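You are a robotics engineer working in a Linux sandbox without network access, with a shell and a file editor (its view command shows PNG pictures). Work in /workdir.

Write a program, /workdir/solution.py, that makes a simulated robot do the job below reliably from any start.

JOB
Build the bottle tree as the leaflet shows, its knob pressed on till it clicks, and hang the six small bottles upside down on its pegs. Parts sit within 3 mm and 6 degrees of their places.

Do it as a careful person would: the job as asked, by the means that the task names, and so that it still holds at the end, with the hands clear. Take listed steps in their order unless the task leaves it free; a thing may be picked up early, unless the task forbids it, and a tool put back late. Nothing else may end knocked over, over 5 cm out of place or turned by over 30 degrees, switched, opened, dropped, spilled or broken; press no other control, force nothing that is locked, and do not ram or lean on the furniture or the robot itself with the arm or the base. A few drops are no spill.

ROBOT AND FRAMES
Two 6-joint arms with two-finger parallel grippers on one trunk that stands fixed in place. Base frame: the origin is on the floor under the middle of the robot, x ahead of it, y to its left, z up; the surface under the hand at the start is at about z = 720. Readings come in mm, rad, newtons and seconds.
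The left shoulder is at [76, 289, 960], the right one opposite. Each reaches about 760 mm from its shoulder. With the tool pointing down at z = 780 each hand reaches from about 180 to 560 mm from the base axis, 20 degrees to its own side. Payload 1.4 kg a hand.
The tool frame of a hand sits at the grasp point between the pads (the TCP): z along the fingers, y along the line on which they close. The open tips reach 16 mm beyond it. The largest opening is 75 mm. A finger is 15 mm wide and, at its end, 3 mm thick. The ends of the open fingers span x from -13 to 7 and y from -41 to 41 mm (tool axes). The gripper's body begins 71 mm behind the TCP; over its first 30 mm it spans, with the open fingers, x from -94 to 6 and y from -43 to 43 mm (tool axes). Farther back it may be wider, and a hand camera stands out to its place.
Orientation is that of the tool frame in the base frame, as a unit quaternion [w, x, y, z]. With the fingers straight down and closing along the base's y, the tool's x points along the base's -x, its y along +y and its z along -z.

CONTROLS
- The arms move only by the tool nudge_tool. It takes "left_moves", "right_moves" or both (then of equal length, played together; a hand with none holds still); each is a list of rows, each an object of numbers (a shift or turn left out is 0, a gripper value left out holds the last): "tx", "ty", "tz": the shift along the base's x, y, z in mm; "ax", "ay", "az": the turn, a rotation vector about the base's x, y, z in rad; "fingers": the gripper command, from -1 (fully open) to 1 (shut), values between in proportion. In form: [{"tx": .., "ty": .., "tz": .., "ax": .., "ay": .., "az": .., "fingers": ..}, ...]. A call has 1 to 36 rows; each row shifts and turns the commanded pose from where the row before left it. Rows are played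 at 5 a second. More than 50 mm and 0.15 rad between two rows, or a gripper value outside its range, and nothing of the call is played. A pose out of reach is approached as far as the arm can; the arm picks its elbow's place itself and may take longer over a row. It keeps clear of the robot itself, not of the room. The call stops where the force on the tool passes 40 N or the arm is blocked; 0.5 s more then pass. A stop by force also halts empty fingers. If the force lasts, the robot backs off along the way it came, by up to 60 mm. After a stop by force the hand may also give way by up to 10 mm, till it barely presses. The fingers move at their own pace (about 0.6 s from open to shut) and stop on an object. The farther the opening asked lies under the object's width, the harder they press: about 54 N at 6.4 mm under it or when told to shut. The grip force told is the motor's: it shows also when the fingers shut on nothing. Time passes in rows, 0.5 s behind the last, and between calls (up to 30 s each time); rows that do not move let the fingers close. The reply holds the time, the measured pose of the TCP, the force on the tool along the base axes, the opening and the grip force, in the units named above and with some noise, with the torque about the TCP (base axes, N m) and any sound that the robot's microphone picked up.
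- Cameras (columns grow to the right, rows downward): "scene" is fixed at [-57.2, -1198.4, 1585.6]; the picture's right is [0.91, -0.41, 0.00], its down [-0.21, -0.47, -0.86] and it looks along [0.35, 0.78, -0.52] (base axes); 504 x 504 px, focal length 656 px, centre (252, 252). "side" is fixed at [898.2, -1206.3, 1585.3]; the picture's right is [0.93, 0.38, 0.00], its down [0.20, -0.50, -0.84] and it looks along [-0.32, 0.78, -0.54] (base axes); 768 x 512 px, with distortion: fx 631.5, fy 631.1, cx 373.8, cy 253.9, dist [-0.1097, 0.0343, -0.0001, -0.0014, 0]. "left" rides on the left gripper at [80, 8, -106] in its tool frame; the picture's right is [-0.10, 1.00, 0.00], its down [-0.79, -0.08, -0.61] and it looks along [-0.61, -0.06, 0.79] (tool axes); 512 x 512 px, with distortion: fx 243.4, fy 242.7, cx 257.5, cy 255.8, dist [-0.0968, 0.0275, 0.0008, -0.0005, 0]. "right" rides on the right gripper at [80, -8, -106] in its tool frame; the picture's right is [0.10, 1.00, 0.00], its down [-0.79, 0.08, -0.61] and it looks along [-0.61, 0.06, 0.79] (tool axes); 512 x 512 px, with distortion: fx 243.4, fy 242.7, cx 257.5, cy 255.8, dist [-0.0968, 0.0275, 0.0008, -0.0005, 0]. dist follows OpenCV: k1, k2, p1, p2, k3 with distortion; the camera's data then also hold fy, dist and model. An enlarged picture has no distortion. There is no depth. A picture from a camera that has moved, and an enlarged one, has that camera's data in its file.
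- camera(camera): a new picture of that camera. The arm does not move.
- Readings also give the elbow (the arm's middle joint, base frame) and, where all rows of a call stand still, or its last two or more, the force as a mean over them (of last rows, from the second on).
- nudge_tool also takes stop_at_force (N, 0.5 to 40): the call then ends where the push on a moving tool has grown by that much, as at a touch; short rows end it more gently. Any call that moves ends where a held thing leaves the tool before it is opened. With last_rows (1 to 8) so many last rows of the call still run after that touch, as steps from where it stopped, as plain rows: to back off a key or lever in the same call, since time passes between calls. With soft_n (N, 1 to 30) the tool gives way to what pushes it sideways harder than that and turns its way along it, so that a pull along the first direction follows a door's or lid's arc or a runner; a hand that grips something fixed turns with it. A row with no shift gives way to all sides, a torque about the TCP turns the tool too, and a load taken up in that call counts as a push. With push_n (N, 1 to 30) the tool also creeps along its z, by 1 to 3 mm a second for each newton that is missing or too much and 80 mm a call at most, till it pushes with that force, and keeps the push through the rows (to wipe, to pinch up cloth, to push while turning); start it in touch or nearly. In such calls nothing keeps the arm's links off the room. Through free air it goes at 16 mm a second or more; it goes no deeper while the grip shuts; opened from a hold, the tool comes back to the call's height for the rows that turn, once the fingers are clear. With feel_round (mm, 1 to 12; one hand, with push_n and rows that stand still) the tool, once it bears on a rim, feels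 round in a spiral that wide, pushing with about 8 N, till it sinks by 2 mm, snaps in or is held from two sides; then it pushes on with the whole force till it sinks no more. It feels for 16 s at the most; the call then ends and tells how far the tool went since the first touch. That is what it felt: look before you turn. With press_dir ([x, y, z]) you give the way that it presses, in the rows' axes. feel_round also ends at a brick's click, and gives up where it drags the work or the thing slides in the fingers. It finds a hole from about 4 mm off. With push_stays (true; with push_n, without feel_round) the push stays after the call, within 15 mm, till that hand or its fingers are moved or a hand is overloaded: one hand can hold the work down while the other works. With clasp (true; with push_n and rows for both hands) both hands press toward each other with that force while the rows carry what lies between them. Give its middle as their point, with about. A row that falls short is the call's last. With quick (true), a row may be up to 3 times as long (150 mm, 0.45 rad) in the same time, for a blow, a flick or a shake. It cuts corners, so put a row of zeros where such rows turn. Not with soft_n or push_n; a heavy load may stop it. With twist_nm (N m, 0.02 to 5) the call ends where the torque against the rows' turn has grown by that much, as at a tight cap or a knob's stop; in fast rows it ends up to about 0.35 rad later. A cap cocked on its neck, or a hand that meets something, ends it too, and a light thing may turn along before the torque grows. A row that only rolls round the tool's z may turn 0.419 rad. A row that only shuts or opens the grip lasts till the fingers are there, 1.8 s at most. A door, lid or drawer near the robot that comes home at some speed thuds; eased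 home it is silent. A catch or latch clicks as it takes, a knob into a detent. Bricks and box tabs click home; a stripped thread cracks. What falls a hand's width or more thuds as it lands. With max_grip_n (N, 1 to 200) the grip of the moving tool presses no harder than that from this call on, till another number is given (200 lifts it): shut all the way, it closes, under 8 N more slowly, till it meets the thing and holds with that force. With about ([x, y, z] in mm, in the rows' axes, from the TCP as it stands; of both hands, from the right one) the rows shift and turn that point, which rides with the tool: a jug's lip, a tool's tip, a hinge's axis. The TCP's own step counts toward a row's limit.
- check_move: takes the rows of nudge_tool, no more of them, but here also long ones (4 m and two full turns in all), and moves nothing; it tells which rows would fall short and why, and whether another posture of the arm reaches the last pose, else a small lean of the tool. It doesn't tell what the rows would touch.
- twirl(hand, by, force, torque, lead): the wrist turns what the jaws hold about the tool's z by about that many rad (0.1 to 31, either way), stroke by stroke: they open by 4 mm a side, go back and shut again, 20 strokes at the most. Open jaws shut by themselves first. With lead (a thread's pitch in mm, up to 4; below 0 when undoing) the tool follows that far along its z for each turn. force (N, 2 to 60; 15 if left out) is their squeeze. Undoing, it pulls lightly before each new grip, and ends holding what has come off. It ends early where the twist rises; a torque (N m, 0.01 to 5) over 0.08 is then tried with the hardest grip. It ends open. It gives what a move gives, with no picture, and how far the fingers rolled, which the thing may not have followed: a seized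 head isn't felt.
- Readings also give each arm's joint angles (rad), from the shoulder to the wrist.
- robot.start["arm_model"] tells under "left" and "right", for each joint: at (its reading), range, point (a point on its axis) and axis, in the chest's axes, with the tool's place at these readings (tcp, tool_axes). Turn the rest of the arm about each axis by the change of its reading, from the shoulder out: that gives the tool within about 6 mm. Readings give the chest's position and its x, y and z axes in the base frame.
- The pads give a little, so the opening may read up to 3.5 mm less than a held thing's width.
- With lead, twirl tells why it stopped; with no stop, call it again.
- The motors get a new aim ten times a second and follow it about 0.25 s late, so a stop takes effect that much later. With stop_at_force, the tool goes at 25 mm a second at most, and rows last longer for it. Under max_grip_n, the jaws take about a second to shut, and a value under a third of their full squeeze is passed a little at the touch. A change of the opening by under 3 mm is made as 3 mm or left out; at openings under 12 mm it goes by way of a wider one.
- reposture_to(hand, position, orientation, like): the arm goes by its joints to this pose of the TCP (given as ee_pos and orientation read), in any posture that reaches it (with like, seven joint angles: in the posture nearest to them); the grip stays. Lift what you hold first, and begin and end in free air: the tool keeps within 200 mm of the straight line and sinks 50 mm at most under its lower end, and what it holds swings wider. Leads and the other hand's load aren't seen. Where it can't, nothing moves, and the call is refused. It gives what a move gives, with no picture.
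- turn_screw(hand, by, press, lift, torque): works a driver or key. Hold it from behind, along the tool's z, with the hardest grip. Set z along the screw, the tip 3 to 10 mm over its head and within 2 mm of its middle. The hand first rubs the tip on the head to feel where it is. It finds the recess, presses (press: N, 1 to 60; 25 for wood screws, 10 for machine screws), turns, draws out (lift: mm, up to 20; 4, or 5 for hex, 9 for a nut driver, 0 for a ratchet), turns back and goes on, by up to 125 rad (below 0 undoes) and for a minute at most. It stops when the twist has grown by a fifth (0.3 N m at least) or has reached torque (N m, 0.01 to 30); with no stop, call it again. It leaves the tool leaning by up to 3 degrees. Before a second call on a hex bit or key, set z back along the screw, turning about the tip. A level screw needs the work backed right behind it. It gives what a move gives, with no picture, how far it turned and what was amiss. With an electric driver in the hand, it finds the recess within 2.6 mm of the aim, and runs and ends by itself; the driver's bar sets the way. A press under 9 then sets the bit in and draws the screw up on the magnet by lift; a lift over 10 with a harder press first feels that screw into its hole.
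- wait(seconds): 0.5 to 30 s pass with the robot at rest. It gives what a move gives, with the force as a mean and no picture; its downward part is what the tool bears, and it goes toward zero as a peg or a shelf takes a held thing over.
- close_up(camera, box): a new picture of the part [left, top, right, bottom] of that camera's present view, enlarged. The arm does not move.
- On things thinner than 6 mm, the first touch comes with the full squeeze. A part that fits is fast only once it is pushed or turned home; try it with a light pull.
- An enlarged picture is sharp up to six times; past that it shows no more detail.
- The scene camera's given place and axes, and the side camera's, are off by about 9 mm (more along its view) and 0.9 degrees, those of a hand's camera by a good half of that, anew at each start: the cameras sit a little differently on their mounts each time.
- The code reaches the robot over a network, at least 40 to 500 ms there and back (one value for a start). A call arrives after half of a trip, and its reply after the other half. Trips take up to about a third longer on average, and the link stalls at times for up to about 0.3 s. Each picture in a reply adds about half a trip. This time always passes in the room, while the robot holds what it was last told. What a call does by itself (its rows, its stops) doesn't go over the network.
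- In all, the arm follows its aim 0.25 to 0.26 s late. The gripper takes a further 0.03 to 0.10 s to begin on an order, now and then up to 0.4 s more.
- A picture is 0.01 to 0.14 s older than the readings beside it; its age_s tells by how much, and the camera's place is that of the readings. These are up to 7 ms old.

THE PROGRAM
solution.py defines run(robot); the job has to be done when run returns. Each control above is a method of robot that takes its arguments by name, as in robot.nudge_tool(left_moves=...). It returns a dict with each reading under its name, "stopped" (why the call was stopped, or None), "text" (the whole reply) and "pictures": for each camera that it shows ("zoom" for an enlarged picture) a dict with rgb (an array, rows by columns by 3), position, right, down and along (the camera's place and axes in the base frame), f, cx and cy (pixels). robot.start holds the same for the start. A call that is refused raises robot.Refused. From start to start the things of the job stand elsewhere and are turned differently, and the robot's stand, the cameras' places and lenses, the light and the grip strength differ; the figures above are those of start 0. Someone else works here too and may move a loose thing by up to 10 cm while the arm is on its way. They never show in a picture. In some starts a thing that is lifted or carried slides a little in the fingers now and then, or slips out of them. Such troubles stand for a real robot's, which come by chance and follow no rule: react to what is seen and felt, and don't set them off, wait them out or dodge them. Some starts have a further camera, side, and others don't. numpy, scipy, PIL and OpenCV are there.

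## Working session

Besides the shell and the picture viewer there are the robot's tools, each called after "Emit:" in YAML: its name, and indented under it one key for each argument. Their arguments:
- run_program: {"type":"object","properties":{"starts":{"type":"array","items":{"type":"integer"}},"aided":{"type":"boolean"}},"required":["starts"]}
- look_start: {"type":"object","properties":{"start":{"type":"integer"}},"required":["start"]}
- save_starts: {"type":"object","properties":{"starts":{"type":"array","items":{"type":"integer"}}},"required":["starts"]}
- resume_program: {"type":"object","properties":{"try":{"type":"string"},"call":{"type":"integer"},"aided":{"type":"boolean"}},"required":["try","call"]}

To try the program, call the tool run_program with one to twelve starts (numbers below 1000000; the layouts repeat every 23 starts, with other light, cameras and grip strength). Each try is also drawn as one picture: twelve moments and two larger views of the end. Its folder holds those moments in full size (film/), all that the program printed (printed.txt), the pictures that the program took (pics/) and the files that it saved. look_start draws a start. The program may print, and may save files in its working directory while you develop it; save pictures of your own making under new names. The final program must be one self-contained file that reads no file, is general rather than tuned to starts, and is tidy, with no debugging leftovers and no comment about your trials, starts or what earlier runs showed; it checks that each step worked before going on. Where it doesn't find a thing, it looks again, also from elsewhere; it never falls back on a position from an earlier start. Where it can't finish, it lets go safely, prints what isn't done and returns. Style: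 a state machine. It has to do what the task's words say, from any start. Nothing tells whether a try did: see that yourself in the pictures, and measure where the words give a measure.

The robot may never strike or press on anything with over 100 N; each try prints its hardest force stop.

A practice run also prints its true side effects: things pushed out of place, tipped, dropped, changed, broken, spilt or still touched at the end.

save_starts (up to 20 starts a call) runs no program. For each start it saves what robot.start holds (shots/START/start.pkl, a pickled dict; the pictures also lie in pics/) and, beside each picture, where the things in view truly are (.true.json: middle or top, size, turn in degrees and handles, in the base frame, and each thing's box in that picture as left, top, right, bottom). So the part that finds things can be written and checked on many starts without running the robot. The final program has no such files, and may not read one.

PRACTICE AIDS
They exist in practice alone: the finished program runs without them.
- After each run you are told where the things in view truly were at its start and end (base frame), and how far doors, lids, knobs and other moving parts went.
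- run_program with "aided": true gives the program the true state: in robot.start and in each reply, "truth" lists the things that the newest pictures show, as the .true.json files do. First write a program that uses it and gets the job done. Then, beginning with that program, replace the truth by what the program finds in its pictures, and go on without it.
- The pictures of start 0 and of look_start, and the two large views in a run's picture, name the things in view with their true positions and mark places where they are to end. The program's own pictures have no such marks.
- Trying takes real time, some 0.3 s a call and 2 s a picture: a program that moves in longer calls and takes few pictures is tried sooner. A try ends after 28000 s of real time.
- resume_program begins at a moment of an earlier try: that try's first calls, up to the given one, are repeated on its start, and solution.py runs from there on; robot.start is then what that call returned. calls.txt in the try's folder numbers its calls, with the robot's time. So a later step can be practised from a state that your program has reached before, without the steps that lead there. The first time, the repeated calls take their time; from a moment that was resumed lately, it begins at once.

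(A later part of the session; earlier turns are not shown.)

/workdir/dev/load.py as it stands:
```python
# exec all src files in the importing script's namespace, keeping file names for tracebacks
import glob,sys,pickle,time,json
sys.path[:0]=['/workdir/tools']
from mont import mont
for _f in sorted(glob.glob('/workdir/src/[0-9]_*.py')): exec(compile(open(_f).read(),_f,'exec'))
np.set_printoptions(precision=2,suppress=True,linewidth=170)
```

```bash
cd /workdir; cat src/5_eyes.py; cat src/debug.py
```

```text
HAND_CAMERA_DOUBT = spread(2.5, 2.5, 6.5, 0.007, 0.007, 0.005)
FIXED_CAMERA_DOUBT = spread(5, 5, 12, 0.012, 0.012, 0.01)
GOOD_FIT, POOR_FIT, NO_FIT = 0.7, 0.45, 0.3


def table_doubt(shape, T, across, yaw):
    """Doubt about a thing that rests on the table at T, in its own frame."""
    upright = T[2, 2] > 0.99
    give = (0.2, 0.001) if upright else (2.0, 0.04)
    to_body = adjoint(pose(T[:3, :3].T, shape.middle * (0, 0, 1)))
    turn = yaw if shape.period or not upright else 0.001
    return to_body @ spread(across, across, give[0], give[1], give[1], turn) @ to_body.T


class Eyes:
    """Takes pictures and keeps the belief in line with them."""

    def __init__(self, robot, arms):
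        self.robot, self.arms, self.belief = robot, arms, arms.belief
        self.cameras, self.mounts, self.wide = {}, {}, {}
        for name, picture in robot.start['pictures'].items():
            if name in SIDE:
                self.mounts[name] = inverse(read_pose(name, robot.start)) @ picture_pose(picture)
                self.cameras[name] = self.belief.add(None, self.mounts[name], HAND_CAMERA_DOUBT, name)
            else:
                self.cameras[name] = self.belief.add(None, picture_pose(picture), FIXED_CAMERA_DOUBT)
            self.wide[name] = View(name, picture, arms.postures())
        self.fixed = [name for name in self.cameras if name not in SIDE]

    def view_of(self, name, picture):
        postures = self.arms.postures()
        if name in SIDE:
            q = joints_for(name, picture_pose(picture) @ inverse(self.mounts[name]))[0]
            postures[name] = replace(postures[name], q=q)
        return View(name, picture, postures, self.wide[name].grey)

    def picture(self, name):
        return self.view_of(name, self.robot.camera(camera=name)['pictures'][name])

    def close_up(self, name, points, margin):
        """An enlarged picture of the points and so many mm around them; None if they are not in view."""
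        wide = self.wide[name]
        seen = carry(inverse(self.belief.pose(self.cameras[name])), np.atleast_2d(points))
        seen = seen[wide.shows(seen)]
        if not len(seen):
            return None
        pixels = wide.pixels(seen)
        half = np.ptp(pixels, axis=0).max() / 2 + margin * wide.focal[0] / norm(seen).min()
        half = np.clip(half, wide.size[1] / 12, wide.size[1] / 2 - 2)
        middle = np.clip((pixels.min(0) + pixels.max(0)) / 2, half + 1, wide.size - half - 1)
        box = [int(edge) for edge in np.r_[middle - half, middle + half]]
        return self.view_of(name, self.robot.close_up(camera=name, box=box)['pictures']['zoom'])

    def blockers(self, view, without=None):
        belief = self.belief
        found = [(body.shape, belief.pose(body)) for body in belief.things() if body is not without]
        for hand, tool in belief.tools.items():
            half = view.postures[hand].opening / 2
            found += [(FINGERS[side], tool @ shift(y=side * half)) for side in (-1, 1)] + [(PALM, tool)]
            camera = PALM_BALLS[PALM_BALLS[:, 0] > (200 if hand == view.camera else 0)]
            found.append((Balls(arm_balls(hand, belief.joints[hand], camera)), HERE))
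        back = inverse(belief.pose(self.cameras[view.camera]))
        return [(shape, back @ T) for shape, T in found]

    def match_body(self, view, body, extra=0):
        self.belief.visit(view.postures)
        camera = self.cameras[view.camera]
        return match(view, body.shape, self.belief.relation(camera, body)[0],
                     self.belief.doubt(camera, body) + extra, self.blockers(view, body))

    def take_in(self, view, body, fit):
        self.belief.fuse(self.cameras[view.camera], body, fit.T, fit.information, fit.pull)

    def match_fingers(self, view):
        """The open fingers in a hand's own picture tell how its camera sits."""
        camera = self.cameras[view.camera]
        fit = match(view, OPEN_FINGERS, inverse(camera.local), self.belief.doubt(camera, view.camera), [])
        if fit and fit.quality > GOOD_FIT:
            self.belief.fuse(camera, view.camera, fit.T, fit.information, fit.pull)

    def wander(self, body):
        """How a thing may have moved a little without the robot's knowing."""
        if body.parent is None:
            return table_doubt(body.shape, body.local, 9, 0.08)
        to_middle = adjoint(shift(*body.shape.middle))
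        return to_middle @ spread(4, 4, 8, 0.07, 0.07, 0.07 if body.shape.period else 0.001) @ to_middle.T

    def observe(self, view, bodies, restless=()):
        """Corrects the belief by a picture; tells for each body that is in view whether it was there.

        A restless body that does not fit where it is believed to be is sought around that place.
        """
        result = {}
        for body in bodies if view else ():
            fit = self.match_body(view, body)
            if fit is None:
                continue
            if body in restless and (fit.quality < 0.85 or fit.surprise > 16):
                moved = self.match_body(view, body, self.wander(body))
                if moved and moved.quality > POOR_FIT + 0.15 and (
                        moved.quality - fit.quality + 0.006 * (fit.surprise - moved.surprise) > 0.12):
                    self.belief.loosen(body, self.wander(body))
                    fit = moved
            if fit.quality > POOR_FIT and fit.surprise < 45:
                self.take_in(view, body, fit)
                body.misses = 0
            elif fit.weight > 25 and (fit.quality < NO_FIT or body.shape is not PEG):
                body.misses += 1
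            result[body] = fit
        self.arms.report()
        return result

    def look(self, camera, *restless):
        """A whole picture, in which the loose things and these may have moved."""
        things = self.belief.things()
        return self.observe(self.picture(camera), things,
                            [*restless, *(body for body in things if body.parent is None)])

    def look_closely(self, camera, points, margin, bodies, restless=()):
        return self.observe(self.close_up(camera, points, margin), bodies, restless)

    def unexplained(self, view):
        """The view's pose, and a mask of its pixels that show neither the robot nor a known thing."""
        self.belief.visit(view.postures)
        columns, rows = view.size // 4
        pixels = (np.mgrid[:rows, :columns].reshape(2, -1).T[:, ::-1] + 0.5) * view.size / (columns, rows) - 0.5
        free = ~hidden(5000 * view.rays(pixels), self.blockers(view)).reshape(rows, columns)
        free = cv2.resize(free.astype(np.float32), tuple(int(side) for side in view.size))
        return view, self.belief.pose(self.cameras[view.camera]), cv2.erode(free, np.ones((3, 3)))

    def is_free(self, shape, T):
        others = [carry_solids(self.belief.pose(body), body.shape.solids) for body in self.belief.things()]
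        core = carry(T, shape.solids[:, :3])
        return not others or distances(core, np.vstack(others)).min() > 0.7 * shape.solids[:, 6].min()

    def best_yaw(self, shape, fits):
        """The turn about z that explains the fitted views best."""
        yaws = np.arange(-shape.period / 2, shape.period / 2, 5 * DEG)
        scores = np.zeros(len(yaws))
        for view, fit, blockers in fits:
            outlines = [Outline(view, shape, fit.T @ spin(2, yaw), blockers) for yaw in yaws]
            scores += [line.count and line.scores(np.zeros((1, 6)), 1)[0] * fit.weight for line in outlines]
        return yaws[scores.argmax()]

    def fits(self, body, views):
        return [(view, fit, self.blockers(view, body)) for view in views if (fit := self.match_body(view, body))]

    @staticmethod
    def agreement(fits):
        """Quality and colour of the fits in several views, taken together."""
        weights = np.array([min(fit.weight, 60) for _, fit, _ in fits] + [8])
        return weights @ ([(fit.quality, fit.colour) for _, fit, _ in fits] + [(0, 0)]) / weights.sum()

    def confirm(self, body, views):
        """Whether the views show a thing where it is believed to be."""
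        for view in views:
            self.observe(view, [body], [body] if body.parent is None else ())
        quality, colour = self.agreement(self.fits(body, views))
        self.arms.report()
        return quality > (NO_FIT if body.shape is PEG else POOR_FIT) and colour > 0.3

    def find(self, body, views, rests=(HERE,)):
        """Seeks a thing all over the table, in what the views show besides the known things."""
        belief, shape = self.belief, body.shape
        riders = [rider for rider in belief.riders(body) if rider is not body]
        before = body.parent, body.local, body.known
        for absent in (body, *riders):
            absent.known = False
        evidence = [self.unexplained(view) for view in views]
        places = sorted((place for rest in rests for place in scan(evidence, shape, rest)[:8]),
                        key=lambda place: -place[0])
        found = any(self.try_place(body, T, views) for _, T in places[:10])
        for rider in riders:
            rider.known = True
        if not found:
            body.parent, body.local, body.known = before
        elif riders:
            self.settle_turn(body, riders, views)
        self.arms.report()
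        return found

    def try_place(self, body, T, views):
        shape = body.shape
        if not self.is_free(shape, T):
            return False
        doubt = table_doubt(shape, T, 12 if shape is FOOT else 5, 0.1)
        self.belief.put(body, None, T, doubt)
        fits = self.fits(body, views)
        quality, colour = self.agreement(fits)
        body.known = quality > 0.55 and colour > 0.4
        if body.known:
            if shape in (FOOT, TIER) and T[2, 2] > 0.99:
                self.belief.put(body, None, T @ spin(2, self.best_yaw(shape, fits)), doubt)
            for view in views:
                self.observe(view, [body])
        return body.known

    def settle_turn(self, body, riders, views):
        """Of the turns in which a thing looks the same, takes the one that fits what it carries."""
        start, scores = body.local, {}
        for turn in np.arange(0, 2 * np.pi - 0.01, body.shape.period):
            body.local = start @ spin(2, turn)
            scores[turn] = sum(self.agreement(self.fits(rider, views))[0] for rider in riders)
        T = start @ spin(2, max(scores, key=scores.get))
        self.belief.put(body, None, T, table_doubt(body.shape, T, 3, 0.03))
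        for view in views:
            self.observe(view, [body])
# ------------------------------------------------------------------------ development only
import os, pickle, time, traceback, sys
np.set_printoptions(precision=1, suppress=True, linewidth=200)
_G = globals()
_LOG = [None]
OVERLAYS = True
RESUME = None
STOP_AT = None


def log(*a):
    if _LOG[0] is None:
        _LOG[0] = open('log.txt', 'w')
    print(*a, file=_LOG[0], flush=True)


def _named():
    names = {k: v for k, v in _G.items() if isinstance(v, (type, Shape))}
    for s, k in KINDS.items():
        names['kind:' + s.name] = k
    return names


def save_job(job, path):
    ids = {id(v): k for k, v in _named().items()}
    ids[id(job.arms.robot)] = 'robot'

    class P(pickle.Pickler):
        def persistent_id(self, o):
            return ids.get(id(o))
    with open(path, 'wb') as f:
        P(f, 4).dump(job)


def load_job(path, robot):
    names = {**_named(), 'robot': robot}

    class U(pickle.Unpickler):
        def persistent_load(self, k):
            return names[k]
    return U(open(path, 'rb')).load()


View.__getstate__ = lambda s: {**s.__dict__, 'cache': {}}
STANDARD = ('t:', 'left', 'right', 'chest', 'truth')


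class Tap:
    def __init__(self, robot, first=0):
        self._r, self.start, self.Refused, self.n = robot, robot.start, robot.Refused, first
        self.replies, self.truth, self.last = {0: robot.start}, {}, robot.start

    def __getattr__(self, name):
        f = getattr(self._r, name)

        def call(**kw):
            self.n += 1
            try:
                reply = f(**kw)
            except self.Refused as e:
                log(f'  #{self.n} {name} REFUSED {e}')
                self.replies[self.n] = ('refused', str(e))
                raise
            self.replies[self.n] = {**reply, 'call': (name, kw), 'pictures': {
                k: {a: b for a, b in p.items() if a != 'rgb'} for k, p in reply.get('pictures', {}).items()}}
            if 'left_ee_pos' in reply:
                self.last = reply
                hands = [h for h in SIDE if h + '_moves' in kw or kw.get('hand') == h] or list(SIDE)
                extra = [l[:170] for l in reply['text'].split('\n') if l.strip() and not l.startswith(STANDARD)]
                log(f'  #{self.n} t{reply["t"]:.0f} {name[:5]}', *[
                    f'{h[0]}{len(kw.get(h + "_moves", ()))} p{np.array(reply[h + "_ee_pos"])} F{np.array(reply[h + "_wrist_force"])}'
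                    f' w{reply[h + "_gripper_width"]} g{reply[h + "_grip_force"]}' for h in hands], *extra)
            elif reply.get('truth'):
                self.truth = reply['truth']
            return reply
        return call


def overlay(eyes, view, k=1.0, bodies=None):
    B = eyes.belief
    B.visit(view.postures)
    im = cv2.resize(np.ascontiguousarray(view.rgb[..., ::-1]), None, fx=k, fy=k, interpolation=cv2.INTER_CUBIC)
    for b in bodies or B.things():
        o = Outline(view, b.shape, B.relation(eyes.cameras[view.camera], b)[0], eyes.blockers(view, b))
        for p, pl in zip(o.pixels, o.plain):
            cv2.circle(im, tuple(int(v) for v in ((p + .5) * k - .5) * 16), 11, (0, 255, 255) if pl else (255, 255, 0), -1, cv2.LINE_AA, 4)
    return im


def label(B, b):
    return b.shape.name.split()[-1][:4] + str([x for x in B.bodies if x.shape is b.shape].index(b))


TRUE_NAMES = {'bottle tree foot': FOOT, 'upper tier': TIER, 'top knob': KNOB, 'peg holder': HOLDER,
              'small sauce bottle': BOTTLE, 'draining peg': PEG}


def truth_error(tap, B, b):
    c = carry(B.pose(b), b.shape.middle * UP)
    near = [t for t in tap.truth or () if TRUE_NAMES.get(t['name']) is b.shape]
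    if not near:
        return ''
    e = min((c - t['centre'] for t in near), key=norm)
    return 'e(%.0f,%.0f,%.0f)' % tuple(e)


def patch(cls, name):
    def deco(f):
        old = getattr(cls, name)
        setattr(cls, name, lambda *a, **k: f(old, *a, **k))
    return deco


@patch(Eyes, 'observe')
def _observe(old, self, view, bodies, *a, **k):
    B = self.belief
    before = {b: B.pose(b) for b in bodies}
    result = old(self, view, bodies, *a, **k)
    if view is not None and len(bodies) > 1 or (view is not None and view.focal[0] > 700):
        n = self.robot.n
        log(f'  #{n} look {view.camera} f{view.focal[0]:.0f}', *[
            f'{label(B, b)}:q{f.quality:.2f}' + (f's{f.surprise:.0f}' if f.surprise > 8 else '')
            + (f'd{d:.0f}' if (d := norm(carry(B.pose(b), b.shape.middle) - carry(before[b], b.shape.middle))) > 1.5 else '')
            + (truth_error(self.robot, B, b) if b.parent in SIDE or b.shape is FOOT else '')
            for b, f in result.items()])
        if OVERLAYS:
            os.makedirs('ov', exist_ok=True)
            cv2.imwrite(f'ov/{n:03d}.jpg', overlay(self, view, bodies=bodies), [cv2.IMWRITE_JPEG_QUALITY, 92])
    return result


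@patch(Eyes, 'find')
def _find(old, self, body, *a, **k):
    ok = old(self, body, *a, **k)
    T = self.belief.pose(body)
    log('  find', label(self.belief, body), ok, T[:3, 3], 'yaw %.0f up %.2f' % (yaw_of(T) / DEG, T[2, 2]))
    return ok


@patch(Motion, 'trim')
def _trim(old, self, hand, goal, frame, *a, **k):
    def miss():
        return step_of_pose(inverse(goal) @ self.belief.pose(hand) @ frame) * [1, 1, 1, 1 / DEG, 1 / DEG, 1 / DEG]
    before = miss()
    result = old(self, hand, goal, frame, *a, **k)
    log('  trim', before, '->', miss())
    return result


@patch(Job, 'miss')
def _miss(old, self):
    m = old(self)
    text = str(m * [1, 1, 1, 1 / DEG, 1 / DEG, 1 / DEG])
    if text != _G.get('_last_miss'):
        effect = self.belief.doubt(self.fitting.seat.owner, self.part)
        to_tip = adjoint(inverse(self.fitting.seat.kind.tip))
        log('  miss', text, 'sd', np.sqrt(np.diag(to_tip @ effect @ to_tip.T))[:3])
    _G['_last_miss'] = text
    return m


@patch(Motion, 'rub')
def _rub(old, self, hand, frame, centre, radius, force):
    log(f'  rub c{np.array(centre)} r{radius} F{force:.1f}')
    return old(self, hand, frame, centre, radius, force)


@patch(Eyes, 'confirm')
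def _confirm(old, self, body, views):
    ok = old(self, body, views)
    log('  confirm', label(self.belief, body), ok)
    return ok


@patch(Setback, '__init__')
def _setback(old, self, text):
    old(self, text)
    log('  !! SETBACK', text)
    SETBACKS.append(text)


SETBACKS = []


def run(robot):
    tap, t0 = Tap(robot, RESUME[1] if RESUME else 0), time.process_time()
    if RESUME:
        job = load_job(f'/workdir/runs/{RESUME[0]}/snap/{RESUME[1]:03d}.pkl', tap)
        state = getattr(job, job.debug_state)
    else:
        job = Job(tap)
        state = job.begin
    os.makedirs('snap', exist_ok=True)
    names = []
    try:
        while state:
            job.debug_state = state.__name__
            if not os.path.exists(f'snap/{tap.n:03d}.pkl'):
                save_job(job, f'snap/{tap.n:03d}.pkl')
            what = ''
            if getattr(job, 'pick', None) and state.__name__ in ('fetch', 'approach'):
                what = f'{job.pick.hand} {label(job.belief, job.pick.part)}'
            log(f'== {state.__name__} @{tap.n} t{tap.last["t"]:.0f} cpu{time.process_time() - t0:.0f}', what)
            names.append(state.__name__)
            if STOP_AT and STOP_AT(job, names):
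                break
            state = job.step(state) if hasattr(job, 'step') else state()
    except Exception:
        log(traceback.format_exc())
        print('ERROR', traceback.format_exc()[-400:])
    finally:
        pickle.dump(tap.replies, open('replies.pkl', 'wb'))
        print(f'calls {tap.n} t {tap.last["t"]:.0f} cpu {time.process_time() - t0:.0f}', {n: names.count(n) for n in ('survey', 'turn', 'fetch', 'enter', 'regrip', 'put_down', 'check')},
              [text[:48] for text in SETBACKS[:8]])
```

```bash
cd /workdir; ls runs/014_start6 runs/014_start6/pics | head -60; cat tools/mont.py; cat dev/replay.py; cat tools/ins.py
```

```text
runs/014_start6:
calls.txt
film
film.png
log.txt
ov
pics
printed.txt
replies.pkl
solution.py

runs/014_start6/pics:
224_left.json
224_left.png
227_zoom.json
227_zoom.png
228_zoom.json
228_zoom.png
229_zoom.json
229_zoom.png
230_zoom.json
230_zoom.png
234_zoom.json
234_zoom.png
259_zoom.json
259_zoom.png
262_left.json
262_left.png
264_zoom.json
264_zoom.png
265_zoom.json
265_zoom.png
266_zoom.json
266_zoom.png
267_zoom.json
267_zoom.png
270_zoom.json
270_zoom.png
295_zoom.json
295_zoom.png
298_left.json
298_left.png
300_zoom.json
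300_zoom.png
301_zoom.json
301_zoom.png
302_zoom.json
302_zoom.png
303_zoom.json
303_zoom.png
307_zoom.json
307_zoom.png
332_zoom.json
332_zoom.png
335_left.json
335_left.png
337_zoom.json
337_zoom.png
338_zoom.json
338_zoom.png
import sys, cv2, numpy as np
def mont(files, out, cols=3, size=None):
    ims=[cv2.imread(f) if isinstance(f,str) else f for f in files]
    if size: ims=[cv2.resize(i,(int(i.shape[1]*size/i.shape[0]),size),interpolation=cv2.INTER_AREA if i.shape[0]>size else cv2.INTER_CUBIC) for i in ims]
    h=max(i.shape[0] for i in ims); w=max(i.shape[1] for i in ims)
    rows=(len(ims)+cols-1)//cols
    M=np.zeros((rows*h,cols*w,3),np.uint8)
    for k,i in enumerate(ims):
        r,c=divmod(k,cols); M[r*h:r*h+i.shape[0],c*w:c*w+i.shape[1]]=i
    cv2.imwrite(out,M)
if __name__=='__main__':
    mont(sys.argv[4:],sys.argv[1],int(sys.argv[2]),int(sys.argv[3]) or None)
import load
exec(compile(open('/workdir/src/debug.py').read(),'/workdir/src/debug.py','exec'),load.__dict__)
load.OVERLAYS=False
from load import *
_LOG,_G=load._LOG,load._G
_LOG[0]=sys.stdout
def quiet(on=True): _LOG[0]=open(os.devnull,'w') if on else sys.stdout
class Done(Exception): pass
def replies(run):
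    R=pickle.load(open(f'/workdir/runs/{run}/replies.pkl','rb'))
    files=[f for f in sorted(glob.glob(f'/workdir/runs/{run}/pics/*.png'),key=lambda f:int(os.path.basename(f).split('_')[0])) if not os.path.basename(f).startswith('000')]
    ns=[n for n in sorted(R) if n and isinstance(R[n],dict) and R[n]['pictures']]
    for n,f in zip(ns[::-1],files[::-1]): R[n]['file']=f
    return R
def raw(R,n): return cv2.imread(R[n]['file'])
def pic(R,n):
    (k,p),=R[n]['pictures'].items();return {**p,'rgb':raw(R,n)[...,::-1].copy()}
class Replay:
    class Refused(Exception): pass
    def __init__(s,run,n=0,until=10**6): s.R=replies(run);s.n=n;s.start=s.R[0];s.until=until;s.truth=None
    def __getattr__(s,name):
        def call(**kw):
            if s.n>=s.until or s.n+1 not in s.R: raise Done
            s.n+=1;r=s.R[s.n]
            if isinstance(r,tuple): raise s.Refused(r[1])
            if r['call'][0]!=name: print('diverged at',s.n,name,r['call'][0]);raise Done
            if r['pictures']: r={**r,'pictures':{k:pic(s.R,s.n) for k in r['pictures']}};s.truth=r.get('truth')
            return r
        return call
def snaps(run): return sorted(int(os.path.basename(f)[:-4]) for f in glob.glob(f'/workdir/runs/{run}/snap/*.pkl'))
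def job_at(run,n,go=True):
    """the job right before call n+1"""
    k=max(s for s in snaps(run) if s<=n);r=Replay(run,k,n);J=load_job(f'/workdir/runs/{run}/snap/{k:03d}.pkl',r)
    st=getattr(J,J.debug_state)
    try:
        while st and go and k<n: st=J.step(st) if hasattr(J,'step') else st()
    except Done: pass
    return J,r
import sys,re
for run in sys.argv[1:]:
    print(run);cur=None;out=[]
    for l in open(f'/workdir/runs/{run}/log.txt'):
        if l.startswith('=='):
            st=l.split()[1]
            if st=='approach':
                if out: print('  ',*out)
                out=[l.split()[2],l.split()[-2][0],l.split()[-1]];pre=None
            elif st=='enter': out+=['pre',last]
            elif st in('insert','release','regrip'): out.append(st[:3].upper())
            cur=st
        elif l.startswith('  miss'):
            v=[float(x) for x in re.findall(r'-?\d+\.\d*',l.split('sd')[0])];last='(%.0f,%.0f,%.0f|%.0f,%.0f)'%tuple(v[:5])
            if cur in('enter','insert','check') and (not out or out[-1]!=last): out.append(last)
        elif l.startswith('  rub'): out.append('R'+l.split('F')[-1].strip())
        elif 'SETBACK' in l and cur in('enter','insert','check','approach'): out.append('!!')
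    print('  ',*out)
```

```bash
cd /workdir; cat src/4_vision.py
```

```text
# --------------------------------------------------------------------------------------- vision

def picture_pose(picture):
    axes = np.column_stack([picture['right'], picture['down'], picture['along']])
    return pose(Rotation.from_matrix(axes).as_matrix(), picture['position'])


def sample(image, pixels):
    pixels = pixels.astype(np.float32)
    return cv2.remap(image, pixels[..., 0], pixels[..., 1], cv2.INTER_LINEAR,
                     borderMode=cv2.BORDER_REPLICATE)


class View:
    """One picture, with its colours taken relative to the grey of the table."""

    def __init__(self, camera, picture, postures, grey=None):
        self.camera, self.postures = camera, postures
        self.focal = np.array([picture['f'], picture.get('fy', picture['f'])], float)
        self.centre = np.array([picture['cx'], picture['cy']], float) - 0.5
        self.lens = np.zeros(5) if picture.get('dist') is None else np.array(picture['dist'], float)
        self.rgb = np.asarray(picture['rgb'])[..., :3]
        self.size = np.array(self.rgb.shape[1::-1])
        self.grey = self.table_grey(picture_pose(picture)) if grey is None else grey
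        self.cache = {}

    def table_grey(self, T):
        table = np.mgrid[320:700:8, -450:450:8, TABLE:TABLE + 1].reshape(3, -1).T
        table = carry(inverse(T), table)
        colours = sample(self.rgb, self.pixels(table[self.shows(table)])[None])[0].astype(float)
        colours = colours[colours.min(1) > 0.7 * colours.max(1)]
        return np.median(colours[colours.sum(1) > 0.6 * np.percentile(colours.sum(1), 80)], 0)

    def pixels(self, points):
        depth = np.maximum(points[..., 2], 1e-3)
        x, y = points[..., 0] / depth, points[..., 1] / depth
        k1, k2, p1, p2, k3 = self.lens
        r = x * x + y * y
        scale = 1 + r * (k1 + r * (k2 + r * k3)) + 2 * p1 * y + 2 * p2 * x
        return np.stack([x * scale + p2 * r, y * scale + p1 * r], -1) * self.focal + self.centre

    def rays(self, pixels):
        flat = cv2.undistortPoints(((pixels - self.centre) / self.focal)[:, None], np.eye(3), self.lens)
        return np.c_[flat[:, 0], np.ones(len(flat))]

    def shows(self, points):
        pixels = self.pixels(points)
        return ((points[..., 2] > 20) & (norm(points[..., :2]) < 1.9 * points[..., 2])
                & ((pixels > 3) & (pixels < self.size - 4)).all(-1))

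    def layers(self, colour):
        """The smoothed picture, with a fourth layer that tells how much a pixel has that colour."""
        if colour not in self.cache:
            image = cv2.GaussianBlur(self.rgb / self.grey.astype(np.float32), (0, 0), 0.7)
            red, green, blue = cv2.split(image)
            total = red + green + blue + 0.2
            redness = (red - np.maximum(green, blue)) / total
            if colour == 'red':
                share = ramp(redness, 0.12, 0.32)
            elif colour == 'green':
                share = ramp((green - np.maximum(red, blue)) / total, 0.01, 0.09)
            elif colour == 'brown':
                share = ramp((red - blue) / total, 0.04, 0.12) * ramp(redness, 0.28, 0.18)
            elif colour == 'white':
                share = ramp(np.minimum(green, blue), 0.7, 1.4)
            else:
                share = ramp(total, 2.6, 1.2)
            self.cache[colour] = np.dstack([image, share]).astype(np.float32)
        return self.cache[colour]

    def directions(self, colour, blur):
        """At a coarse scale: the way edges run, and the way the colour grows."""
        if (colour, blur) not in self.cache:
            image = cv2.GaussianBlur(self.layers(colour), (0, 0), blur)
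            dx, dy = [cv2.Sobel(image, cv2.CV_32F, *order, scale=blur / 8) for order in ((1, 0), (0, 1))]
            xx, yy, xy = [np.einsum('ijk,ijk->ij', a[..., :3], b[..., :3]) for a, b in ((dx, dx), (dy, dy), (dx, dy))]
            weight = 1 / (xx + yy + 0.03 ** 2)
            self.cache[colour, blur] = np.dstack([(xx - yy) * weight, 2 * xy * weight,
                                                  2.5 * dx[..., 3], 2.5 * dy[..., 3]])
        return self.cache[colour, blur]


def hidden(points, blockers):
    """Which points, given in the camera's frame, lie behind one of the (shape, pose) pairs."""
    result = np.zeros(len(points), bool)
    for shape, T in blockers:
        back = inverse(T)
        result |= shape.hides(back[:3, 3], carry(back, points))
    return result


class Outline:
    """The visible lines of a shape that stands at T in the camera's frame, as points in the picture."""

    def __init__(self, view, shape, T, blockers):
        self.view, self.shape = view, shape
        eye, focal = inverse(T)[:3, 3], view.focal[0]
        spacing = np.clip(focal * shape.radius / norm(shape.middle - eye) / 18, 1.2, 3.5)
        points, tangents, normals, rim = shape.outline(eye, spacing / focal)
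        keep = view.shows(carry(T, points))
        keep[keep] = ~shape.hides(eye, (points + 0.3 * normals)[keep])
        self.possible = keep.sum()
        points, tangents, normals, rim = points[keep], tangents[keep], normals[keep], rim[keep]
        seen = carry(T, points)
        out = unit(np.cross(tangents, points - eye))
        out = (out * np.where((out * normals).sum(1) < 0, -1, 1)[:, None]) @ T[:3, :3].T
        margin = out * (3 * seen[:, 2:] / focal + 0.5)
        keep = ~hidden(np.vstack([seen + margin, seen - margin]), blockers).reshape(2, -1).any(0)
        alike = [(other, place) for other, place in blockers if getattr(other, 'colour', '') == shape.colour]
        self.plain = (rim & ~hidden(3 * (seen + 0.6 * margin), alike + [(shape, T)]))[keep]
        points, tangents, seen, out = points[keep], tangents[keep], seen[keep], out[keep]
        self.points, self.count = points, len(points)
        self.pixels = view.pixels(seen)
        self.scale = focal / norm(seen)
        rates = np.stack([view.pixels(seen + 0.01 * axis) - self.pixels for axis in np.eye(3)], -1) / 0.01
        self.along = unit((rates @ (tangents @ T[:3, :3].T)[..., None])[..., 0])
        self.out = self.along[:, ::-1] * (1, -1)
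        self.out *= np.sign(np.einsum('ij,ijk,ik->i', self.out, rates, out))[:, None]
        rates = rates @ T[:3, :3]
        self.rates = np.concatenate([rates, np.cross(points[:, None], rates)], -1)
        self.outward_rates = np.einsum('ij,ijk->ik', self.out, self.rates)

    def doubt(self, cov):
        """How far off the lines may be, in pixels."""
        return np.sqrt(((self.outward_rates @ cov) * self.outward_rates).sum(1).mean())

    def scores(self, steps, blur):
        """How well the lines would lie on edges after each of the steps."""
        some = slice(None, None, max(self.count // 110, 1))
        (x, y), plain = self.out[some].T, self.plain[some]
        wanted = np.stack([x * x - y * y, 2 * x * y, -x * plain, -y * plain], 1)
        pixels = self.pixels[some] + (self.rates[some] @ steps.T).transpose(2, 0, 1)
        found = sample(self.view.directions(self.shape.colour, blur), pixels)
        return found.reshape(len(steps), -1) @ wanted.ravel() / len(wanted)

    def edges(self, reach):
        """For each point: how far outward the best edge lies, its contrast, and the colour inside."""
        offsets = np.arange(-reach - 1, reach + 1.1, 0.5)
        lines = self.pixels[:, None] + offsets[:, None] * self.out[:, None]
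        layers = self.view.layers(self.shape.colour)
        before, at, after = [sample(layers, lines + side * self.along[:, None]) for side in (-1.5, 0, 1.5)]
        profile = (before + at + after) / 3
        slope = profile[:, 2:] - profile[:, :-2]
        steep = norm(slope[..., :3])
        crossing = norm((after - before)[:, 2:-2, :3]) / 3
        contrast = (steep[:, 1:-1] - crossing).clip(0) / (0.4 + norm(profile[:, 2:-2, :3]))
        peak = (steep[:, 1:-1] > steep[:, :-2]) & (steep[:, 1:-1] >= steep[:, 2:])
        favour = 1 + np.clip(-6 * slope[:, 1:-1, 3], -0.7, 1.0) * self.plain[:, None]
        merit = peak * np.sqrt(contrast) * favour * np.exp(-(offsets[2:-2] / reach) ** 2)
        rows, best = np.arange(self.count), merit.argmax(1)
        a, b, c = [steep[rows, best + k] for k in range(3)]
        offset = offsets[best + 2] + 0.25 * (a - c) / np.minimum(a - 2 * b + c, -1e-9) * peak[rows, best]
        return offset, contrast[rows, best] * peak[rows, best], profile[:, 1, 3]


@dataclass
class Match:
    """A shape fitted to one picture: its pose, the cost around it, and how well it fits."""
    T: np.ndarray
    information: np.ndarray
    pull: np.ndarray
    quality: float
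    colour: float
    weight: float
    surprise: float


FEWEST_POINTS = 14
DRAWS = np.random.default_rng(0).standard_normal((1500, 6))


def search_widely(view, shape, T, cov, blockers):
    """A step from T that puts the outline near its edges, by rounds of ever closer trials."""
    values, vectors = np.linalg.eigh(cov)
    root = vectors * np.sqrt(values.clip(0))
    draws, width = np.zeros((1, 6)), 1.3
    outline = Outline(view, shape, T, blockers)
    while outline.count >= FEWEST_POINTS and width * outline.doubt(cov) > 1.3:
        blur = min(0.3 * width * outline.doubt(cov), 0.12 * shape.radius * outline.scale.mean())
        best = draws[0]
        draws = np.vstack([draws, np.resize(draws, DRAWS.shape) + width * DRAWS])
        scores = outline.scores((draws - best) @ root.T, 2 ** int(np.clip(np.log2(blur) + 0.5, 0, 3)))
        draws = draws[np.argsort(0.004 * (draws ** 2).sum(1) - scores)[:12]]
        outline = Outline(view, shape, T @ pose_of_step(root @ draws[0]), blockers)
        width *= 0.45
    return root @ draws[0]


def match(view, shape, T, cov, blockers):
    """Fits a shape expected at T, give or take cov; None if too little of it is in view."""
    step = np.r_[search_widely(view, shape, T, cov, blockers), 0]
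    prior = block_diag(cov, 0.3 ** 2)
    for reach in (5, 3, 2.5):
        start, fitted = step, T @ pose_of_step(step[:6])
        outline = Outline(view, shape, fitted, blockers)
        if outline.count < FEWEST_POINTS:
            return None
        offset, contrast, colour = outline.edges(reach)
        rates = np.c_[outline.outward_rates, outline.plain]
        offset = offset - rates[:, 6] * start[6]
        noise = np.hypot(0.45, 0.12 * outline.scale)
        trust = ramp(contrast, 0.012, 0.07) / noise ** 2 * min(1, 60 / outline.count)
        for _ in range(4):
            miss = offset - rates @ (step - start)
            weights = trust / (1 + (miss / (0.8 * reach * noise)) ** 2) ** 2
            information, pull = (rates.T * weights) @ rates, rates.T @ (weights * offset)
            force = np.linalg.solve(np.eye(7) + information @ prior, pull + information @ start)
            step = prior @ force
    good = ramp(contrast, 0.012, 0.03) * ramp(np.abs(offset - rates @ (step - start)) / noise, 3.0, 1.5)
    share = np.where(outline.plain, 1.0, 0.25)
    to_middle = adjoint(pose(fitted[:3, :3].T, shape.middle))
    depth = norm(carry(fitted, shape.middle))
    across = np.hypot(0.12, 0.2 * depth / view.focal[0])
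    model = block_diag(to_middle @ spread(across, across, 0.003 * depth, [0.003] * 3) @ to_middle.T, prior[6, 6])
    soften = np.linalg.inv(np.eye(7) + information @ model)
    return Match(fitted, (soften @ information)[:6, :6], (soften @ (pull + information[:, 6] * start[6]))[:6],
                 good @ share / share.sum(), colour @ outline.plain / max(outline.plain.sum(), 1),
                 share.sum(), float(force[:6] @ step[:6]))


GRID = 4.0
GRID_X, GRID_Y = np.arange(170, 900, GRID), np.arange(-760, 760, GRID)


def scan(evidence, shape, rest):
    """Likely poses on the table of a shape that rests so, best first.

    evidence: for each view its pose and a mask of the pixels that nothing known accounts for.
    """
    solids = carry_solids(rest, shape.solids)
    reach = int((shape.radius + norm(carry(rest, shape.middle)[:2]) + 20) / GRID)
    around = np.mgrid[-reach:reach + 1, -reach:reach + 1].transpose(1, 2, 0) * GRID
    upright = abs(rest[2, 2]) > 0.99
    yaws = np.arange(0, (shape.period if upright else 2 * np.pi) or 0.01, 12 * DEG)
    top = (solids[:, 2] + np.abs(solids[:, 5]) * solids[:, 8]
           + norm(solids[:, 3:5]) * (solids[:, 6] + solids[:, 7])).max()
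    levels = int(np.clip(top / 14, 2, 7))
    sums = np.zeros((len(yaws), 2, len(GRID_X), len(GRID_Y), 2), np.float32)
    sizes = np.zeros((len(yaws), 2))
    for height in (np.arange(levels) + 0.5) * top / levels:
        plane = np.stack(np.broadcast_arrays(GRID_X[:, None], GRID_Y, TABLE + height), -1)
        votes = np.zeros(plane.shape[:2] + (2,), np.float32)
        for view, T, free in evidence:
            seen = carry(inverse(T), plane).astype(np.float32)
            layers = np.dstack([view.layers(shape.colour)[..., 3] * free, free])
            votes += sample(layers, view.pixels(seen)) * view.shows(seen)[..., None]
        cut = np.dstack([around, np.full(around.shape[:2], height)])
        for k, yaw in enumerate(yaws):
            gap = distances(carry(spin(2, -yaw), cut), solids)
            for side, kernel in enumerate([gap < 0, (gap > 7) & (gap < 18)]):
                sums[k, side] += cv2.filter2D(votes, -1, kernel.astype(np.float32), borderType=cv2.BORDER_CONSTANT)
                sizes[k, side] += kernel.sum()
    seen = sums[..., 1] / sizes[..., None, None]
    shares = sums[..., 0] / (sums[..., 1] + 1)
    scores = (shares[:, 0] - shares[:, 1]) * seen.min(1) / (seen.min(1) + 0.6)
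    best = scores.max(0).astype(np.float32)
    peaks = np.argwhere((best == cv2.dilate(best, np.ones((7, 7)))) & (best > 0.04))
    return [(best[i, j], shift(GRID_X[i], GRID_Y[j], TABLE) @ spin(2, yaws[scores[:, i, j].argmax()]) @ rest)
            for i, j in sorted(peaks, key=lambda peak: -best[tuple(peak)])]
```

```bash
cd /workdir; python tools/mont.py tmp/m.png 2 600 runs/014_start6/pics/234_zoom.png runs/014_start6/pics/259_zoom.png runs/014_start6/ov/202.jpg runs/014_start6/ov/225.jpg; python tools/ins.py 013_start0 013_start6 013_start101 013_start103 | cut -c1-260
```

```text
013_start0
   @24 l tier0 pre (-0,1,25|0,0) (-1,1,13|-0,0) INS (-1,-0,0|-0,-0) R5.2 (-0,-2,0|-1,-0) REL (0,-0,-0|0,0)
   @50 l knob0 pre (1,-0,17|0,1) (0,0,3|0,0) INS (1,0,0|-0,0) R11.5 (1,-0,0|-0,-0) R21.4 REL (-0,-0,0|-0,-0)
   @83 r peg1 pre (0,-0,32|-0,-0) (-0,0,22|0,-0) INS (0,-0,-0|0,-0) R4.2 (2,0,0|0,-1) REL (0,0,1|1,-0)
   @112 l peg0 pre (-0,-0,35|1,0) (1,0,23|-0,-0) INS (-0,0,-0|0,0) R4.2 (-0,1,-1|0,0) REL (0,0,-0|-0,-1)
   @145 l peg2 pre (2,-1,31|1,0) (3,-3,27|-0,-0) R4.5 (0,-5,27|-1,0) R4.5 (-1,-5,27|-1,1) R4.5 (-2,-5,27|-1,2) !!
   @169 l peg2 pre (1,0,32|1,-0) (0,-0,20|0,0) INS (-1,-0,-1|0,0) R4.2 (-1,-0,-2|0,0) REL (-0,0,-0|0,1)
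   @198 r peg3 pre (1,0,33|1,0) (0,1,24|-0,0) INS (4,-2,23|-2,-3) R4.2 (4,-4,23|-2,-3) (4,-2,24|-2,-4) R7.8 (5,-3,24|-3,-4) (4,-2,24|-3,-4) R12.0 (4,-5,23|-3,-4) (5,-3,24|-4,-4) !!
   @221 r peg3 pre (0,-0,31|0,2) (-0,-1,22|0,1) INS (6,-5,16|-1,-3) R4.2 (7,-6,16|-1,-4) (8,-5,16|-1,-3) R7.8 (8,-7,16|-2,-4) (8,-6,16|-2,-4) R12.0 (-0,-16,6|-3,-2) (-0,-17,6|-2,-2) !!
   @250 r peg3 pre (0,-1,31|2,1) (0,-1,22|-0,0) INS (5,-6,21|-1,-3) R4.2 (5,-10,21|-2,-3) (5,-9,22|-2,-3) R7.8 (6,-12,22|-3,-4) (6,-11,21|-2,-4) R12.0 (-2,-21,13|-3,-3) (-2,-21,12|-3,-2) !!
   @279 r peg3 pre (-0,1,33|1,0) (1,0,23|-0,0) INS (5,-5,17|-1,-2) R4.2 (6,-6,17|-1,-3) (5,-5,18|-1,-2) R7.8 (6,-5,19|-2,-3) (5,-5,18|-2,-3) R12.0 (-4,-13,9|-2,-2) (-4,-13,9|-2,-1) !!
   @302 r peg3 pre (-1,-0,31|1,0) (-1,-2,22|-0,0) INS (4,-7,19|-1,-3) R4.2 (4,-7,19|-2,-3) R7.8 (5,-8,20|-2,-4) (4,-8,19|-2,-3) R12.0 (-3,-16,12|-3,-2) (-3,-16,11|-3,-2) !!
   @329 r peg3 pre (-0,0,35|1,-0) (-2,-2,22|-0,0) INS (2,-8,19|-2,-2) R4.2 (2,-9,19|-2,-3) (2,-8,20|-2,-3) R7.8 (3,-10,20|-3,-3) (3,-9,20|-3,-3) R12.0 (-4,-18,12|-3,-2) !!
   @354 r peg3 pre (-2,-1,32|1,1) (-0,-1,22|-0,0) INS (5,-7,19|-2,-3) R4.2 (6,-8,20|-2,-3) (5,-7,20|-2,-3) R7.8 (5,-9,19|-2,-3) (6,-8,20|-2,-3) R12.0 (-0,-18,12|-4,-2) !!
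   @382 r peg3 pre (-1,-0,35|3,1) (1,-1,22|-0,-0) INS (4,-6,21|-2,-3) R4.2 (3,-8,20|-2,-3) (2,-2,22|-3,-4) R7.8 (3,-3,21|-3,-4) R12.0 (-4,-13,12|-4,-3) (-4,-14,12|-4,-3) !!
   @414 r peg3 pre (-0,-1,32|0,1) (1,-1,22|0,0) INS (2,-4,22|-1,-2) R4.2 (2,-5,22|-1,-3) (2,-2,22|-2,-3) R7.8 (2,-3,23|-3,-3) (2,-2,22|-3,-3) R12.0 (-13,-12,9|-3,-1) (-13,-12,8|-3,-1) !!
   @440 r peg3 pre (-1,-0,32|-0,-0) (1,-1,22|-0,-0) INS (2,-1,-3|-0,-0) R4.2 (-4,5,-19|1,1) REL !!
013_start6
   @23 l tier0 pre (1,-0,26|-0,-1) (0,0,14|-0,-0) INS (-0,-0,-1|-0,-0) R5.2 (-0,-0,-0|-0,-0) REL (0,0,-1|0,0)
   @54 l knob0 pre (-1,-0,16|0,1) (-0,0,6|-0,0) INS (1,1,0|0,-0) R11.5 REL (-0,0,0|0,-0)
   @84 l peg1 pre (1,1,34|0,0) (0,-1,23|0,0) INS (-0,-1,-0|0,0) R4.2 (-2,-2,-1|-0,0) REL (-0,-0,0|-0,0)
   @114 l peg0 pre (1,0,34|-0,2) (-0,-0,23|-0,-0) INS (-1,-1,-1|-1,-0) R4.2 (-1,-0,-1|-1,-0) REL (0,-0,-0|0,-1)
   @159 l peg3 pre (1,0,36|-0,-1) (-0,-0,25|-1,0) R4.5 (-0,2,15|0,-0) INS (0,0,0|-0,-0) R4.2 (-1,-2,-0|-1,-0) REL (-0,-0,0|0,0)
   @191 l peg2 pre (0,0,33|1,-0) (-1,-1,22|-0,0) INS (-13,-15,9|-2,2) R4.2 (-15,-16,9|-2,2) (-15,-15,9|-2,2) R7.8 (-20,-18,5|-3,3) (-20,-18,6|-3,3) R12.0 (-26,-20,-1|-3,4) REL !!
   @260 l peg5 pre (2,-2,23|-4,-3) (1,-2,22|-2,-0) INS (20,-11,13|-6,-3) R4.2 (28,-18,10|-8,-4) R7.8 (46,-22,-2|-10,-6) REL (-0,-0,3|0,-1) REG
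   @337 l peg4 pre (0,0,28|-0,2) (-2,1,24|0,-1) INS (15,-11,15|-1,-5) R4.2 (16,-13,15|-2,-5) (15,-13,16|-2,-5) R7.8 (21,-25,7|-4,-5) R12.0 (27,-45,-7|-6,-5) REL !!
013_start101
   @23 l tier0 pre (0,-0,21|1,0) (-0,-0,12|0,0) INS (-1,-1,-1|0,1) R5.2 (-1,-1,-1|-0,0) REL (-0,-0,-1|-0,0)
   @50 l knob0 pre (-0,-0,16|-1,1) (0,0,4|-0,0) INS (0,-0,1|-0,0) R11.5 (0,-0,1|-0,0) R21.4 REL (-0,-0,0|-0,-0)
   @79 l peg0 pre (0,-1,34|-0,1) (1,-1,24|-0,0) INS (0,-0,-1|0,0) R4.2 (-1,-1,-1|-0,0) REL (-0,-0,0|-0,1)
   @106 l peg1 pre (-0,-1,34|0,-0) (0,0,22|-0,-0) INS (0,-0,-1|-0,-0) R4.2 (1,1,-1|-0,-0) REL (0,0,-0|1,-1)
   @134 l peg3 pre (0,-1,29|1,-0) (1,0,21|0,-0) INS (1,0,-0|0,-0) R4.2 (1,0,-0|-0,-0) REL (0,0,-0|1,0)
   @163 l peg2 pre (-0,-0,33|1,-0) (-0,-2,22|-0,0) INS (-2,-3,1|-0,0) R4.2 (-2,-3,-2|-0,0) REL (-0,-0,1|-0,0)
   @195 l peg4 pre (-0,1,28|-3,-2) (1,-0,23|-0,-0) INS (3,-2,21|-3,-1) R4.2 (3,-1,21|-3,-1) (1,-2,22|-4,-2) R7.8 (1,-2,22|-4,-2) R12.0 (2,-1,16|-4,-2) (1,-1,17|-4,-1) !!
   @219 l peg4 pre (-6,-15,39|-3,2) (4,-10,29|-2,1) !!
013_start103
   @22 l tier0 pre (0,0,21|-0,-0) (-0,1,12|-0,-0) INS (0,0,-1|-0,-0) R5.2 (-1,-2,-2|-1,0) REL (-0,0,-1|0,-0)
   @75 r knob0 pre (-2,-1,18|-1,0) (-0,0,8|0,-0) INS (1,2,1|1,-0) R11.5 REL (-0,0,0|-0,-0)
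   @108 l peg0 pre (-1,1,34|0,-0) (-1,-5,27|-0,0) R4.5 (-1,-5,27|-0,0) R4.5 (-3,-5,27|-0,1) R4.5 (-5,-5,28|-0,1) !!
   @129 l peg0 pre (-0,1,34|0,-0) (-0,-1,23|-0,0) INS (-1,-1,-1|-0,0) R4.2 (-3,-2,-3|-1,1) REL (-0,-0,0|-0,1)
   @159 r peg1 pre (-0,0,37|-2,1) (1,-0,23|-0,-0) INS (0,-0,-1|-0,-0) R4.2 (1,-0,-2|-0,-0) REL (0,-0,-0|0,-1)
   @204 l peg3 pre (0,0,30|-0,1) (0,-0,22|-0,0) INS (-1,-1,-1|-0,0) R4.2 (-2,-1,-3|-1,1) REL (-0,-0,0|0,1)
   @234 l peg2 pre (-0,0,32|-0,1) (1,-0,24|0,0) INS (-3,-17,9|-2,1) R4.2 (-4,-19,8|-3,1) (-4,-19,12|-3,1) R7.8 (-4,-19,5|-3,1) (-3,-15,8|-3,1) R12.0 (-5,-18,1|-4,2) REL (-0,0,0|-0,0)
   @269 r peg5 !!
   @275 r peg5 !!
   @281 r peg5 !!
   @287 r peg5 !!
   @293 r peg5 !!
   @299 r peg5 !!
   @305 r peg5 !!
   @311 r peg5 !!
   @317 r peg5 !!
   @323 r peg5 !!
```

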